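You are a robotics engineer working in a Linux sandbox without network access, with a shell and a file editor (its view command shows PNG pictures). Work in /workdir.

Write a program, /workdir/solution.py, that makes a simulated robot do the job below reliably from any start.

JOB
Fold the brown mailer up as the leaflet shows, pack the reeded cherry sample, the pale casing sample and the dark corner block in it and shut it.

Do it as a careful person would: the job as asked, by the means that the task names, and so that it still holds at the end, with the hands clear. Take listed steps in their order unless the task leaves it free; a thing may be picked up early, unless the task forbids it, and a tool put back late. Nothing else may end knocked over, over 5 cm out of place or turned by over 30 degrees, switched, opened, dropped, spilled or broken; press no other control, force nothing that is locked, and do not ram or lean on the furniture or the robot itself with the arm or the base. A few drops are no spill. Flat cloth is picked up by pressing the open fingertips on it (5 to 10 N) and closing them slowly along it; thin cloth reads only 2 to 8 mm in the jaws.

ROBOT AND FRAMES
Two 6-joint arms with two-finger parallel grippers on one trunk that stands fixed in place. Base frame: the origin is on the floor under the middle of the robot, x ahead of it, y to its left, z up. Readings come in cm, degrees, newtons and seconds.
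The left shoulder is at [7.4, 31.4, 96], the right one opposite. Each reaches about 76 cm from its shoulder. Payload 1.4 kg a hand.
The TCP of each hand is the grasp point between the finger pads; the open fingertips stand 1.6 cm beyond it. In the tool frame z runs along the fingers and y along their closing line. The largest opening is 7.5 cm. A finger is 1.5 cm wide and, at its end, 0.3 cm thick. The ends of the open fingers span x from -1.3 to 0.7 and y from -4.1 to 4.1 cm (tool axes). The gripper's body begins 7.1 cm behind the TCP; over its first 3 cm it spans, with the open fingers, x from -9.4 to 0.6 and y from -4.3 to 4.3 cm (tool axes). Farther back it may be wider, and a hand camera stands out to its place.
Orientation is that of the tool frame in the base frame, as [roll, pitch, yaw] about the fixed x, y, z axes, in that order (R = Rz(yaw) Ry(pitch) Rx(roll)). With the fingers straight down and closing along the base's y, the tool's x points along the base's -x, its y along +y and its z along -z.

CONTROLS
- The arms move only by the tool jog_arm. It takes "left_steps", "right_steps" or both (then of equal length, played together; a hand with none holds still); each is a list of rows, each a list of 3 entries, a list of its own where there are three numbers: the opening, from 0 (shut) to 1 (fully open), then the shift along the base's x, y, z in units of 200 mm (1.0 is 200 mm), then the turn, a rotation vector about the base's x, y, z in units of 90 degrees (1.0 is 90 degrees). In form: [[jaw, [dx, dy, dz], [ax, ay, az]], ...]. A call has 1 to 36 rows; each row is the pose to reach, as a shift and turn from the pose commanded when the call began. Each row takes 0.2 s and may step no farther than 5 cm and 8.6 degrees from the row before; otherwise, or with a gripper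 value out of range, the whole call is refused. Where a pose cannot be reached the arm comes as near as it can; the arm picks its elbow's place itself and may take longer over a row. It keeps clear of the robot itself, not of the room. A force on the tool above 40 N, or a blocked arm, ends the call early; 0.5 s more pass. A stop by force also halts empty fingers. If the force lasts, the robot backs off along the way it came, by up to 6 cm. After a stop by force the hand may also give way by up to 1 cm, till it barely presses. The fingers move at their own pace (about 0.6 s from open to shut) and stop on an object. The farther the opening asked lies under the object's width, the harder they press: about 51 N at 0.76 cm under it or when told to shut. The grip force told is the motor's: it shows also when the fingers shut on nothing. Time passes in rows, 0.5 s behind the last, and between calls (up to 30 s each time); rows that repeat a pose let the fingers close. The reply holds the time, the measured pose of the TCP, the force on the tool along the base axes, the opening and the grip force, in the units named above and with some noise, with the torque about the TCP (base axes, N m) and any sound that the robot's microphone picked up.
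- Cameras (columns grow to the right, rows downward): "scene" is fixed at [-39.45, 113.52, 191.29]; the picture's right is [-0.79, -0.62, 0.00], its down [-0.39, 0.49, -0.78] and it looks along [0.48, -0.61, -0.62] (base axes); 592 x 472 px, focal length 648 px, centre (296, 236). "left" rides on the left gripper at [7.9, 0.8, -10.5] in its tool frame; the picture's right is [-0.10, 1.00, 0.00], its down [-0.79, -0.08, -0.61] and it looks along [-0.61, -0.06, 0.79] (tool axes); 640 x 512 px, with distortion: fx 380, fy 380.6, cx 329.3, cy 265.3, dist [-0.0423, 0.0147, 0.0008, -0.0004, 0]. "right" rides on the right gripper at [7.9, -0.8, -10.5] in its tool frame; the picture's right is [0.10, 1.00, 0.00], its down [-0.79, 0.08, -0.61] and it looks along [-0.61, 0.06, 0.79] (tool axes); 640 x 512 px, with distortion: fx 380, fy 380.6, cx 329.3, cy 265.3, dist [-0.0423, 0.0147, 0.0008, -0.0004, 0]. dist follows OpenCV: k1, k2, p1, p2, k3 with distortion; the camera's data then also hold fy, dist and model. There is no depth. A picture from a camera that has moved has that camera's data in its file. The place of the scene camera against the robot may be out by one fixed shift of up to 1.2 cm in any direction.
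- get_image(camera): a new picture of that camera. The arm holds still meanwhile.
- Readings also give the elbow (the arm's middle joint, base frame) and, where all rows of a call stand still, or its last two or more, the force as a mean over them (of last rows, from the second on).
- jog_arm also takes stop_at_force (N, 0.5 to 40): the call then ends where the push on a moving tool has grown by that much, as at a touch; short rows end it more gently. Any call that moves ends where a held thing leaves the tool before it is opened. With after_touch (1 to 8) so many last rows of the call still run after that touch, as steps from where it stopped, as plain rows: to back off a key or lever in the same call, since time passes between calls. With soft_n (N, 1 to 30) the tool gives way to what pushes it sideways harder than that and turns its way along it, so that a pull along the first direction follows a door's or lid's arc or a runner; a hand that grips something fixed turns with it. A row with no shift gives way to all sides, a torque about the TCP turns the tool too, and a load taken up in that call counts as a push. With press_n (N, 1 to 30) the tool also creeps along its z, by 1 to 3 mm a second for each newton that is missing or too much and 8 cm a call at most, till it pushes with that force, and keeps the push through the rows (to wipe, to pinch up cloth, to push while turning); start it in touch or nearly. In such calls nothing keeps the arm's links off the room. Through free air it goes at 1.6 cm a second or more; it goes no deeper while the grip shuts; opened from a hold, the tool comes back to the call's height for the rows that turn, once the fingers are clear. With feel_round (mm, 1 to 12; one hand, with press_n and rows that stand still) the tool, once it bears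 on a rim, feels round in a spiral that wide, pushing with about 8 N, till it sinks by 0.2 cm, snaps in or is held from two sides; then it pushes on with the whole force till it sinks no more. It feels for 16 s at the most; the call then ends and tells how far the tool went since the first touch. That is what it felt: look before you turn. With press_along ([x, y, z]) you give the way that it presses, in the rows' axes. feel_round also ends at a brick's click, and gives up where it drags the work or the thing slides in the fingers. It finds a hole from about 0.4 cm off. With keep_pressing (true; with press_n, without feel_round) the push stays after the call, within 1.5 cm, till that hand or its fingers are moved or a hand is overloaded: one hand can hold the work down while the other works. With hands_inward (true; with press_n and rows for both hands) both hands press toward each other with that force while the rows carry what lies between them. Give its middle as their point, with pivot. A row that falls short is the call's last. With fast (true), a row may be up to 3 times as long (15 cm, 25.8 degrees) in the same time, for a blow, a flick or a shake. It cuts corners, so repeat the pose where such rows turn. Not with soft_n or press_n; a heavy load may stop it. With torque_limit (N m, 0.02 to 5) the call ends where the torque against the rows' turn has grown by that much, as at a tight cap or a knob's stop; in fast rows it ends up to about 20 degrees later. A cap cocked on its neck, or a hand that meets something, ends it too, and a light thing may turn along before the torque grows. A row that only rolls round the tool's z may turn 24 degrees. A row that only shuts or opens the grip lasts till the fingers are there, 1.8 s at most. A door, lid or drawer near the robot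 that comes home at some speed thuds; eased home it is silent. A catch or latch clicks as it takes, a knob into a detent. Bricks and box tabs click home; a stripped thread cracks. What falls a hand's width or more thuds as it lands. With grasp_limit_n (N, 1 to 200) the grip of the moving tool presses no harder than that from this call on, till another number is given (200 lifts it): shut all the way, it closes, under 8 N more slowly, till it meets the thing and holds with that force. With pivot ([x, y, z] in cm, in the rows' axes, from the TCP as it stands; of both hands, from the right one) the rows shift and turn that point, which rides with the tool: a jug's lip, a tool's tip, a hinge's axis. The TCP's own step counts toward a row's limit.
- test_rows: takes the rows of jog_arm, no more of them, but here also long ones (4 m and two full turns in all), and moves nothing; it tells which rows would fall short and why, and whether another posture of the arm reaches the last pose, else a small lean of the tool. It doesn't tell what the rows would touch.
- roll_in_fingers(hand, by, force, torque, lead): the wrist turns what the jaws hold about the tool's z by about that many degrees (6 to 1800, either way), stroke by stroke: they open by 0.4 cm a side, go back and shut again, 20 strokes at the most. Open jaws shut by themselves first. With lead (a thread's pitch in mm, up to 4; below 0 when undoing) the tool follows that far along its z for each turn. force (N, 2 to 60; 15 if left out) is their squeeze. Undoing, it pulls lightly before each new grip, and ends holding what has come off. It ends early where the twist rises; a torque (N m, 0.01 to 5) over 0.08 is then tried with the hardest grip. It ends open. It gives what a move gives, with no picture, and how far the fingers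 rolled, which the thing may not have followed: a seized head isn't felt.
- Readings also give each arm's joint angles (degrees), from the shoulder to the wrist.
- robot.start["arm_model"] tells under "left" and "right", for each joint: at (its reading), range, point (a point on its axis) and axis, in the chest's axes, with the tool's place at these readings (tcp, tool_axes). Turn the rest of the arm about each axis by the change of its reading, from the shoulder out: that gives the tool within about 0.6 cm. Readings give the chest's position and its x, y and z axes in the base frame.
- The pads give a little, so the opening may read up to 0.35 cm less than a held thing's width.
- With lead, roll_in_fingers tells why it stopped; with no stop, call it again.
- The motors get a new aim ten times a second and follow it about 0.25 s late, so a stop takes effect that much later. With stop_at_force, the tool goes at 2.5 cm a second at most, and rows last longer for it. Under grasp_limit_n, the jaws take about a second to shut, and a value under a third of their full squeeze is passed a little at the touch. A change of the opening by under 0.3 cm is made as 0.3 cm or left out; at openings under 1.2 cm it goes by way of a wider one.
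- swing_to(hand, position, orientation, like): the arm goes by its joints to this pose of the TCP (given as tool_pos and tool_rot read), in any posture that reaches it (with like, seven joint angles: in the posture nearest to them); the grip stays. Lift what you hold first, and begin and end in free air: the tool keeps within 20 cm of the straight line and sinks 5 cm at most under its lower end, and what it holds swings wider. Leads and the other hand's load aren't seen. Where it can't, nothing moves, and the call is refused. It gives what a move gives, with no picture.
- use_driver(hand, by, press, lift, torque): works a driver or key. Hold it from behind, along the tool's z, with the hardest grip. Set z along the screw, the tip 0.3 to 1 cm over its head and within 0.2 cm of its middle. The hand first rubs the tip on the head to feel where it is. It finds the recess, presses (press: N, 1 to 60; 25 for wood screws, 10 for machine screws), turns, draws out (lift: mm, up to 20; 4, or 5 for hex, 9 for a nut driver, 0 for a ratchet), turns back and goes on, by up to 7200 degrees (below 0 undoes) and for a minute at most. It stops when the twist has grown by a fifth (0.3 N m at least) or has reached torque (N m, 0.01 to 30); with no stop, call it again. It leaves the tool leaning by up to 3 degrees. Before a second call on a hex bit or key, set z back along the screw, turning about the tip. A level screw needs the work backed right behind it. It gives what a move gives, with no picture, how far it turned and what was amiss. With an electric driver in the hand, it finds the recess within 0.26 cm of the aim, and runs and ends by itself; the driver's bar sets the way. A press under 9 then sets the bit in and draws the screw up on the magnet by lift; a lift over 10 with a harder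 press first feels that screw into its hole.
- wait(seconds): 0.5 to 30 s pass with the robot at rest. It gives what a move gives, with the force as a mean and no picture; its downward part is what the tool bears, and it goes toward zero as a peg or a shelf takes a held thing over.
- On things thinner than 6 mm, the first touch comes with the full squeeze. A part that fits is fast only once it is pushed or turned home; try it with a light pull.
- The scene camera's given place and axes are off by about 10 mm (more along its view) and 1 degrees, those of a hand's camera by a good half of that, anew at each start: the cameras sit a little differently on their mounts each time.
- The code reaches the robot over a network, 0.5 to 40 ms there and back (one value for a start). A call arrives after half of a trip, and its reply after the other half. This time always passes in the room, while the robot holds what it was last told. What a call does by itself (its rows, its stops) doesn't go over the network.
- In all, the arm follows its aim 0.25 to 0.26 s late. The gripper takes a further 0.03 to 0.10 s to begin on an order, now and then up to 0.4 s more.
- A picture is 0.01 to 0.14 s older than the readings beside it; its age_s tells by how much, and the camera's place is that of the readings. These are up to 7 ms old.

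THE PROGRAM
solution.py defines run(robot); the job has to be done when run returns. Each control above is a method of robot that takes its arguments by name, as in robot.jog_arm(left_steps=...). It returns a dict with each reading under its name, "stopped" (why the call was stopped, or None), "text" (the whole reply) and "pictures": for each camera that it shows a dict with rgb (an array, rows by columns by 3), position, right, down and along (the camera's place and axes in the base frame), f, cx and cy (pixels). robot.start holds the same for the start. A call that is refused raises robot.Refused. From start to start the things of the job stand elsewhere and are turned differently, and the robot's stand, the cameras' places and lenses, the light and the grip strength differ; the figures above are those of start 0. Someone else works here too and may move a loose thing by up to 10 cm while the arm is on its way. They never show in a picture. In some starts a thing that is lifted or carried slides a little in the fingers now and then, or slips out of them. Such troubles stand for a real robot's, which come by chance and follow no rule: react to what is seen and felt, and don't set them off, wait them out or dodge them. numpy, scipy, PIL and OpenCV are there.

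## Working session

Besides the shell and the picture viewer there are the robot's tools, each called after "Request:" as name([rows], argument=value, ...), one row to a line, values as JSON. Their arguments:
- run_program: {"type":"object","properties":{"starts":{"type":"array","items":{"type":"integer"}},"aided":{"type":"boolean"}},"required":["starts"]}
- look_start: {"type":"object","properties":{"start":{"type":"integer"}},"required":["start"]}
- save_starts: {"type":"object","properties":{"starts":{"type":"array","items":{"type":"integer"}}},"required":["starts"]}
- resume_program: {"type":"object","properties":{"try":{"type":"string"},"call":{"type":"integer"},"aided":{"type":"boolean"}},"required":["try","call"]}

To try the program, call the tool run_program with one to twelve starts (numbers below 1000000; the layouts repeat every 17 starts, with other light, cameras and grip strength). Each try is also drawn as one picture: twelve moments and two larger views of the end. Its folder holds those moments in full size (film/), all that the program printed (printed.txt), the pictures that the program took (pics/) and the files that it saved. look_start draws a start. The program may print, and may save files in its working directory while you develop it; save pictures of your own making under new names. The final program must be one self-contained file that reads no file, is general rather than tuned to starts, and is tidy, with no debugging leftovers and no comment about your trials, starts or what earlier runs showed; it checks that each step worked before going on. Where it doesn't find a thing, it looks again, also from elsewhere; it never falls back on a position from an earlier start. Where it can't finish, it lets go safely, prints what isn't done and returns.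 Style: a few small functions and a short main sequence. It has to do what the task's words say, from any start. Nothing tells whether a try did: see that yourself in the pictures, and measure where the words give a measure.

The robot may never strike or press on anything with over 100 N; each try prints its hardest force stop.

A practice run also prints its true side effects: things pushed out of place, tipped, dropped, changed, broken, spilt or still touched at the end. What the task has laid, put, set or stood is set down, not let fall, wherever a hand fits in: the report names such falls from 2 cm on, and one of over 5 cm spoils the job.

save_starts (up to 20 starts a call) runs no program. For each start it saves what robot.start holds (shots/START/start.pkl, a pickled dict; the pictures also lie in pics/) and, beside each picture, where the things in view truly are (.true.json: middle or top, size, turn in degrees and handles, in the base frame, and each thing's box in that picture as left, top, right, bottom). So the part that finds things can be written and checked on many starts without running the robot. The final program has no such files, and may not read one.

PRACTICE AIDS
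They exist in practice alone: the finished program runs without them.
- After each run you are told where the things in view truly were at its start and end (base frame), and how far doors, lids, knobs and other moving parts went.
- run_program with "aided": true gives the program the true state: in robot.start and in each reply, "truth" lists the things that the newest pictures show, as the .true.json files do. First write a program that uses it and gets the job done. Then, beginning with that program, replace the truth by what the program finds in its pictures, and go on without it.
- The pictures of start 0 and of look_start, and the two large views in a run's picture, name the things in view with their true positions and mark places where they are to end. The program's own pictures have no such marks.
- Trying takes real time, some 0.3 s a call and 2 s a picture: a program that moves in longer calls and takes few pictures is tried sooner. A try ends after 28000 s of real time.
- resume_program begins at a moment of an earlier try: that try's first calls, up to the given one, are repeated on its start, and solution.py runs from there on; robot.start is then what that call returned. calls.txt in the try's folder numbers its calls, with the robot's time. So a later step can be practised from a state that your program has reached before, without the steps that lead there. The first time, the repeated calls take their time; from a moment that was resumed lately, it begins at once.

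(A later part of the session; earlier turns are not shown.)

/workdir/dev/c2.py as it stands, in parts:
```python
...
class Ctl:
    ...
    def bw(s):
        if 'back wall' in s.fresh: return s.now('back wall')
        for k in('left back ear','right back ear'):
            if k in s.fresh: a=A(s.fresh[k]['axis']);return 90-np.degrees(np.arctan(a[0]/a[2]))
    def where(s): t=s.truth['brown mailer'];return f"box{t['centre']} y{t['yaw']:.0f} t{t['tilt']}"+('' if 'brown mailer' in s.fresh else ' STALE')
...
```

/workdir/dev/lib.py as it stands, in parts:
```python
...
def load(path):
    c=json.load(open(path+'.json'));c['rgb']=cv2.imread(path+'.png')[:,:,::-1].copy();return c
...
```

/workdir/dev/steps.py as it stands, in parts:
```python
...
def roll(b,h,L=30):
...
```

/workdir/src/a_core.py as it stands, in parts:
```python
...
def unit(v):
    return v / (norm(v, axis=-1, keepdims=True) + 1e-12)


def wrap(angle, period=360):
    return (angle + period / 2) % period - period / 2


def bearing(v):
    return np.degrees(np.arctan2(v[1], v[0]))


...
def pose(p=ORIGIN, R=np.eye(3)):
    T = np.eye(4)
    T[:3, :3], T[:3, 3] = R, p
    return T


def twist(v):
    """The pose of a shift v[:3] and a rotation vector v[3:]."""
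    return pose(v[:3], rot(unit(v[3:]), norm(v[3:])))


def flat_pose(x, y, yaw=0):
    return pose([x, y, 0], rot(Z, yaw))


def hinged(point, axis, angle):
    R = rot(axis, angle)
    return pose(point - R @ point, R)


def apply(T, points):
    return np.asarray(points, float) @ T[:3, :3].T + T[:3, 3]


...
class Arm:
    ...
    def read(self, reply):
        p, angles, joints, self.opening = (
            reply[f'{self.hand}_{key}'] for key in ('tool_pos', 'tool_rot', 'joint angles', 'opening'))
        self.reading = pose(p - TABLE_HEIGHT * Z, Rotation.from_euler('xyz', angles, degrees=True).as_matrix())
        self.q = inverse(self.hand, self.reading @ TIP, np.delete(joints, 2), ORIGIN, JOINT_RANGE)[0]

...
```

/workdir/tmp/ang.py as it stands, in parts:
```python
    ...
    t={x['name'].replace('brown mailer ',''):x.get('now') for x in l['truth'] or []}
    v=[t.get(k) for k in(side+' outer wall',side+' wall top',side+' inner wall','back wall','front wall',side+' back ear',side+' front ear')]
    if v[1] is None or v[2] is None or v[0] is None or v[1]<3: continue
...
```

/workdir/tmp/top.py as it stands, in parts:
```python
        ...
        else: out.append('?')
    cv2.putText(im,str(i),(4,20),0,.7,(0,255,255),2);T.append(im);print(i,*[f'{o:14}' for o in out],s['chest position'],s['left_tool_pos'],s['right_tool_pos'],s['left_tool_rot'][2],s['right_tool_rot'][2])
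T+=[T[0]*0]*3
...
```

View /workdir/tmp/m.png

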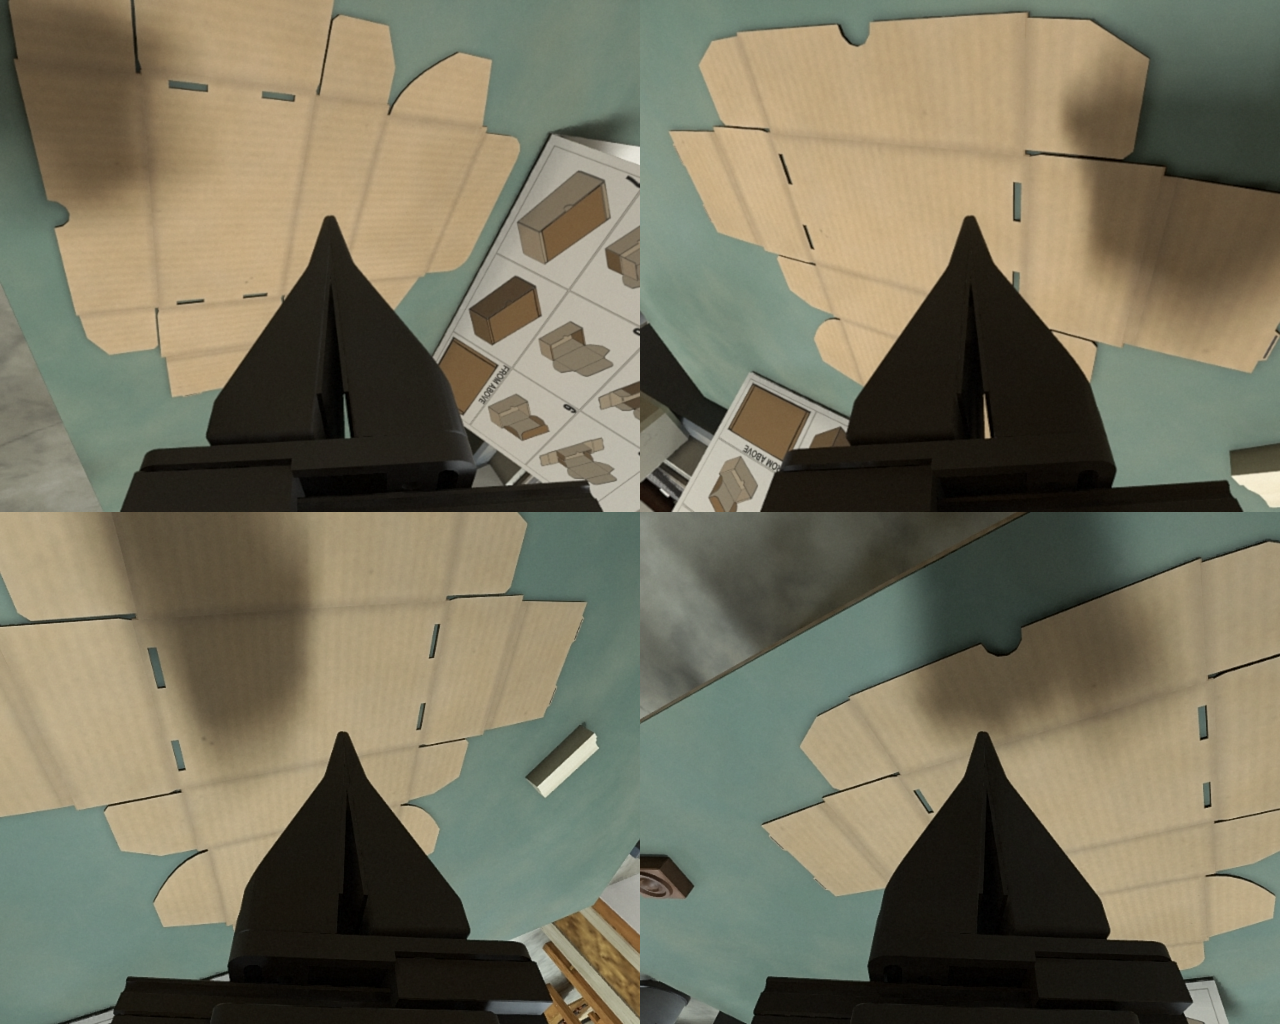

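```bash
cd /workdir; cat > src/b_eye.py <<'E'


# ---------------------------------------------------------------- the mailer's shape

def both_halves(half):
    return half + [(-x, y) for x, y in half[::-1]]


# Each panel of the flat blank: the panel it hangs on, the way it points, and its outline, which
# begins on its crease. x runs along the box, y from the front wall toward the lid.
PANELS = {
    'base': (None, Y, both_halves([(9.83, -5.65), (9.83, 5.65)])),
    'front': ('base', -Y, both_halves([(9.5, -5.65), (9.5, -11.95), (1.05, -11.95), (.7, -11.15), (0, -10.9)])),
    'back': ('base', Y, both_halves([(9.5, 5.65), (9.5, 11.97)])),
    'lid': ('back', Y, both_halves([(8.7, 11.97), (8.7, 22.93)])),
    'tuck': ('lid', Y, both_halves([(8.2, 22.93), (8.2, 26.5), (7.93, 27.5), (7.2, 28.23), (6.2, 28.5)])),
}
EAR = [(9.5, 5.9), (14.35, 5.9), (14.75, 6.4), (14.75, 10.1), (12.3, 11.6), (9.5, 11.75)]
SIDE_PANELS = {
    'front ear': ('front', [(x, -y) for x, y in EAR]),
    'back ear': ('back', EAR),
    'wing': ('lid', [(8.7, 12.1), (9.5, 12.4), (11, 13.1), (12.1, 14), (13, 15.1), (14.15, 17), (14.15, 20.4),
                     (8.7, 22.15)]),
    'outer': ('base', [(9.83, -5.78), (16.12, -5.78), (16.12, 5.78), (9.83, 5.78)]),
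    'top': ('outer', [(16.12, -5.35), (16.82, -5.35), (16.82, 5.35), (16.12, 5.35)]),
    'inner': ('top', [(16.82, -5.35), (23, -5.05), (23, -4), (23.25, -3.9), (23.25, -2), (23, -1.9), (23, 1.9),
                      (23.25, 2), (23.25, 3.9), (23, 4), (23, 5.05), (16.82, 5.35)]),
}
PANELS.update({
    f'{hand} {name}': (parent if parent in PANELS else f'{hand} {parent}', -SIGN[hand] * X,
                       [(-SIGN[hand] * x, y) for x, y in corners])
    for hand in HANDS for name, (parent, corners) in SIDE_PANELS.items()})
BOARD = .3
CORNERS = [np.c_[corners, np.full(len(corners), BOARD / 2)] for _, _, corners in PANELS.values()]


def rim_points(spacing=.5):
    """Points round all panels: their panel's number, their place and their edge's direction."""
    points = []
    for number, corners in enumerate(CORNERS):
        for a, b in zip(corners, np.roll(corners, -1, 0)):
            count = int(norm(b - a) / spacing)
            points += [(number, a + (b - a) * (k + .5) / count, unit(b - a)) for k in range(count)]
    return map(np.array, zip(*points))


RIM_PANEL, RIM_PLACE, RIM_ALONG = rim_points()


class Mailer(namedtuple('Mailer', 'T folds root', defaults=({}, 'base'))):
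    """The mailer: the pose of the blank's frame, its creases' angles and the panel that lies flat."""

    def folded(self, folds, **changes):
        return self._replace(folds={**self.folds, **folds}, **changes)

    def frames(self):
        frames = {None: np.eye(4)}
        for (name, (parent, way, _)), corners in zip(PANELS.items(), CORNERS):
            angle = self.folds.get(name)
            frames[name] = frames[parent] @ hinged(corners[0], np.cross(way, Z), angle) if angle else frames[parent]
        return self.T @ inv(frames[self.root]) @ np.array([frames[name] for name in PANELS])

    def rim(self, chosen, points=RIM_PLACE, weight=1):
        frames = self.frames()[RIM_PANEL[chosen]]
        return np.einsum('nij,nj->ni', frames[:, :3, :3], points[chosen]) + weight * frames[:, :3, 3]


# ---------------------------------------------------------------- pictures

def camera_pose(data):
    return pose(data['position'] - TABLE_HEIGHT * Z, np.column_stack([data['right'], data['down'], data['along']]))


class Picture:
    """A picture with its camera's pose. `warmth` is 0 on the green table and about 1 on card, and
    `light` is the brightness against the table's."""

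    def __init__(self, data, T):
        self.T, self.eye, self.rgb = T, T[:3, 3], data['rgb']
        self.focal, self.centre = vec(data['f'], data.get('fy', data['f'])), vec(data['cx'], data['cy'])
        self.distortion = np.array(data.get('dist', np.zeros(5)), float)
        rgb = cv2.GaussianBlur(self.rgb.astype(np.float32), (0, 0), .8)
        coarse = cv2.blur(rgb, (7, 7))[::4, ::4].reshape(-1, 3)
        coarse = coarse[coarse.sum(1) > 150]
        hue = coarse[:, 0] / coarse[:, 1]
        red, green, _ = (rgb / np.median(coarse[hue < 1.06 * np.percentile(hue, 4)], 0)).transpose(2, 0, 1)
        self.warmth, self.light = 7 * (red - green) / (red + green + .5), (red + green) / 2

    def pixels(self, points, T=None):
        p = apply(inv(self.T if T is None else T), points)
        x, y = np.moveaxis(np.clip(p[..., :2] / np.maximum(p[..., 2:], 1), -2.5, 2.5), -1, 0)
        k1, k2, p1, p2, k3 = self.distortion
        r = x * x + y * y
        scale = 1 + r * (k1 + r * (k2 + r * k3))
        bent = x * scale + 2 * p1 * x * y + p2 * (r + 2 * x * x), y * scale + p1 * (r + 2 * y * y) + 2 * p2 * x * y
        return np.stack(bent, -1) * self.focal + self.centre

    def at(self, image, points):
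        """The image's values where it shows the points; nan outside of it."""
        return map_coordinates(image, np.moveaxis(self.pixels(points), -1, 0)[::-1], order=1, cval=np.nan)

    def silhouette(self, mailer):
        """The rim points on the mailer's silhouette: numbers, places and directions outward."""
        canvas = np.zeros((1800, 1800), np.uint8)

        def spot(points):
            return np.clip(self.pixels(points).round() + 600, 0, 1799).astype(np.int32)

        for frame, corners in zip(mailer.frames(), CORNERS):
            cv2.fillPoly(canvas, [spot(apply(frame, np.linspace(corners, np.roll(corners, -1, 0), 4, False, axis=1)
                                             .reshape(-1, 3)))], 1)
        numbers = np.arange(len(RIM_PANEL))
        points = mailer.rim(numbers)
        across = unit(np.cross(mailer.rim(numbers, RIM_ALONG, 0), points - self.eye))
        ahead, behind = (canvas[tuple(spot(points + s * across).T[::-1])].astype(int) for s in (.5, -.5))
        keep = ahead != behind
        return numbers[keep], points[keep], (across * (behind - ahead)[:, None])[keep]

    def edges(self, mailer, reach):
        """Where card gives way to table near the silhouette: the rim points' numbers, the planes
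        (point, normal) in which they are seen, and how many could have been seen."""
        numbers, points, outward = self.silhouette(mailer)
        offsets = np.arange(-reach - .4, reach + .41, .05)
        lines = points[:, None] + offsets[:, None] * outward[:, None]
        warmth = np.where(self.at(self.light, lines) > .3, self.at(self.warmth, lines), np.nan)
        fall = -gaussian_filter1d(np.minimum(warmth, 1.2), 2, order=1, truncate=3)[:, 8:-8]
        best = np.argmax(np.nan_to_num(fall) * np.exp(-.5 * (offsets[8:-8] / reach) ** 2), 1)
        each = np.arange(len(points))
        found = (fall[each, best] > .06) & (warmth[each, best + 14] < .5)
        thickness = BOARD / 2 * abs((mailer.frames()[RIM_PANEL[numbers], :3, 2] * outward).sum(1))
        seen = points + (offsets[best + 8] - thickness)[:, None] * outward
        return numbers[found], seen[found], outward[found], np.isfinite(fall[:, fall.shape[1] // 2]).sum()

    def search(self, mailer, shift, turn, step):
        """The mailer moved over the table, within these bounds, to where it fits best."""
        _, points, outward = self.silhouette(mailer)
        ray = points - self.eye
        outward = unit(outward - ray * outward[:, 2:] / ray[:, 2:]) * step * .8
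        pairs = np.stack([points - outward, points + outward])[:, ::len(points) // 110 + 1]
        card = np.where(self.light > .3, np.clip(2 * self.warmth - 1, -1, 1), 0)
        grid = np.arange(-shift, shift + .01, step)
        shifts, best = vec(*itertools.product(grid, grid, [0])), []
        for angle in np.arange(-turn, turn + .01, 3 * step):
            T = hinged(mailer.T[:3, 3], Z, angle)
            inside, outside = np.nan_to_num(self.at(card, apply(T, pairs)[:, None] + shifts[:, None]))
            score = (inside - outside).sum(1)
            best.append((score.max(), pose(shifts[score.argmax()]) @ T))
        return mailer._replace(T=max(best, key=lambda entry: entry[0])[1] @ mailer.T)

    def fit(self, mailer, creases=(), free=(0, 1, 5), reaches=(2, 1, .5, .3)):
        """Fits the pose and the given creases to the edges; also gives the share that fits."""
        def changed(v):
            motion = np.zeros(6)
            motion[list(free)] = v[:len(free)]
            folds = {name: mailer.folds.get(name, 0) + 10 * by for name, by in zip(creases, v[len(free):])}
            return mailer.folded(folds, T=mailer.T @ twist(motion * [1, 1, 1, 4, 4, 4]))

        def misses(v):
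            return np.r_[((changed(v).rim(numbers) - seen) * outward).sum(1), .15 * reach * v]

        v = np.zeros(len(free) + len(creases))
        for reach in reaches:
            numbers, seen, outward, visible = self.edges(changed(v), reach)
            v = least_squares(misses, v, loss='cauchy', f_scale=reach / 4, xtol=1e-3, ftol=1e-4).x
        return changed(v), (abs(misses(v)[:len(numbers)]) < .2).sum() / max(visible, 40)

    def fingertip(self, guess):
        """The pixel of the dark finger's end near the guess, or None."""
        left, top = guess.round().astype(int) - (36, 28)
        light = self.light[top:top + 66, left:left + 72]
        dark = (light < (np.percentile(light[-8:], 12) + np.percentile(light[:12], 30)) / 2).astype(np.uint8)
        _, labels = cv2.connectedComponents(cv2.morphologyEx(dark, cv2.MORPH_OPEN, np.ones((3, 3))))
        finger = labels == np.bincount(labels[-1], labels[-1] > 0).argmax()
        row = finger.any(1).argmax()
        if not 4 <= row < 54 or not 10 <= (column := int(np.flatnonzero(finger[row + 2]).mean())) < 61:
            return None
        patch = light[row - 3:row + 8, column - 10:column + 11]
        ground, tip = np.median(patch[0]), np.median(patch[7:, 9:12])
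        cover = np.clip((ground - patch) / max(ground - tip, .3), 0, 1)
        cover[cover < .12] = 0
        if cover[0].sum() > 1.5 or not 4 < cover[7].sum() < 17:
            return None
        return vec(left + column - 10 + cover[3:7].sum(0) @ np.arange(21) / cover[3:7].sum(),
                   top + row + 3.5 - cover[:7, 8:13].mean(1).sum())
E
cat > dev/build.py <<'E'
import glob
open('/workdir/dev/main.py','w').write(''.join(open(f).read() for f in sorted(glob.glob('/workdir/src/*.py'))))
E
python dev/build.py; cat > tmp/t1.py <<'E'
import sys,pickle,json,time; sys.path.insert(0,'/workdir/dev')
from main import *
np.set_printoptions(precision=2,suppress=True,linewidth=200)
for i in range(17):
    s=pickle.load(open(f'shots/{i}/start.pkl','rb'));t=json.load(open(f'shots/{i}/pics/000_scene.true.json'))['things'][0];o=[]
    for c in('scene',)+HANDS:
        d=s['pictures'][c];t0=time.time();p=Picture(d,camera_pose(d))
        m=p.search(Mailer(flat_pose(44,-8)),28,180,2);t1=time.time()
        m,q=p.fit(m,free=range(6),reaches=(3,2,1,.5,.3) if c!='scene' else (3,2,1,.6))
        o.append(f"{m.T[0,3]-t['centre'][0]:5.1f}{m.T[1,3]-t['centre'][1]:6.1f}{wrap(bearing(m.T[:,0])-t['yaw']):5.0f} q{q:.2f} ({t1-t0:.1f},{time.time()-t1:.1f})")
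        if c!='scene':
            a=Arm(c,s);o.append(''.join('ny'[p.fingertip(p.pixels(vec(.54,y,-.08),a.mount)) is not None] for y in(-3.95,3.95)))
    print(i,' | '.join(o))
E
python tmp/t1.py
```

```text
0  -0.9   5.1    3 q0.00 (1.2,0.0) |  -5.5   9.1  -86 q0.12 (1.1,0.1) | ny |   0.0  -0.1   -0 q0.65 (1.4,0.0) | yy
1   0.5   1.5   -1 q0.55 (1.2,0.0) |  -1.0   0.4   -1 q0.86 (1.2,0.0) | yy |   1.5   0.8    1 q0.96 (1.1,0.0) | yy
2   1.7   0.3   -0 q0.17 (1.1,0.0) |  27.1  36.8  -81 q0.00 (1.0,0.0) | yy |  -0.5  -0.0   -0 q0.73 (1.3,0.0) | yy
3  -1.6   0.5    0 q0.32 (1.3,0.0) |  -1.0   1.8   -1 q0.90 (1.3,0.0) | yy |  -1.6  -1.5    3 q0.95 (1.2,0.0) | yy
4  -2.2   2.0    0 q0.20 (1.3,0.0) |  -2.2  -0.7   -3 q0.81 (1.2,0.0) | yy |  -1.2   0.0    1 q0.79 (1.2,0.0) | yy
5  -0.5  -0.1    1 q0.71 (1.2,0.0) |   0.0   0.7    0 q0.47 (1.1,0.0) | yy |  -1.3  -0.4    2 q0.87 (1.2,0.0) | yy
6   1.7  -1.0   -0 q0.23 (1.2,0.0) |  41.5  27.6   49 q0.07 (1.2,0.1) | yy |   1.0  -0.3   -2 q0.83 (1.2,0.1) | yy
7   2.6   0.5    0 q0.07 (1.2,0.0) |  -1.5   1.1   -2 q0.95 (1.3,0.0) | yn |   0.2  -0.1   -3 q0.99 (1.2,0.0) | yy
8  -0.5  -0.6    0 q0.28 (1.1,0.0) |   1.8  -1.5    3 q0.81 (1.1,0.0) | yy |   0.1  -0.3    1 q0.75 (1.2,0.0) | yy
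9   1.2  -1.6   -1 q0.23 (1.3,0.0) |  -1.5  -3.0   -2 q0.88 (1.2,0.1) | yy |   0.7   0.6   -3 q0.81 (1.2,0.1) | yy
10  -0.3   0.5    1 q0.79 (1.2,0.0) |   0.2   0.9    3 q0.78 (1.2,0.0) | yy |  -0.9  -0.5   -3 q0.80 (1.2,0.1) | yy
11   1.9   1.5    1 q0.03 (1.2,0.0) |  -0.3  -1.4    0 q0.96 (1.1,0.0) | yy |  -0.1  -0.9   -0 q0.50 (1.2,0.0) | yn
12  -0.5   1.0   -0 q0.59 (1.2,0.0) |  -0.9   0.7    0 q0.65 (1.2,0.0) | yy |   1.2   0.9    2 q0.94 (1.2,0.1) | yy
13  -0.1  -0.5   -1 q0.39 (1.2,0.0) |  -0.7  -0.8   -0 q0.93 (1.2,0.0) | yy |   0.0  -0.3   -0 q0.95 (1.2,0.0) | yy
14   1.1   2.7    3 q0.00 (1.1,0.0) |   1.5  -0.4    4 q0.95 (1.2,0.0) | yy |  -1.8  -0.1    4 q0.89 (1.2,0.0) | yy
15   2.0   0.7   -0 q0.76 (1.2,0.0) |   1.2   1.1    3 q0.84 (1.3,0.0) | nn |   0.3   0.7   -3 q0.93 (1.2,0.1) | yy
16  -3.1   0.6    1 q0.28 (1.2,0.0) |   0.7  -3.3   -1 q0.94 (1.3,0.0) | yy |   0.9   0.5   -1 q0.95 (1.3,0.0) | ny
```

```bash
cd /workdir && ls && ls src dev && wc -l src/*.py dev/steps.py dev/c2.py dev/lib.py
```

```text
dev
pics
runs
shots
solution.py
src
start0
tmp
dev:
__pycache__
build.py
c2.py
cal.pkl
ctl.py
dry.py
lib.py
main.py
mont.py
steps.py
steps_v1.py
tail.py
vis.py

src:
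a_core.py
b_eye.py
  337 src/a_core.py
  184 src/b_eye.py
  289 dev/steps.py
  135 dev/c2.py
  108 dev/lib.py
 1053 total
```

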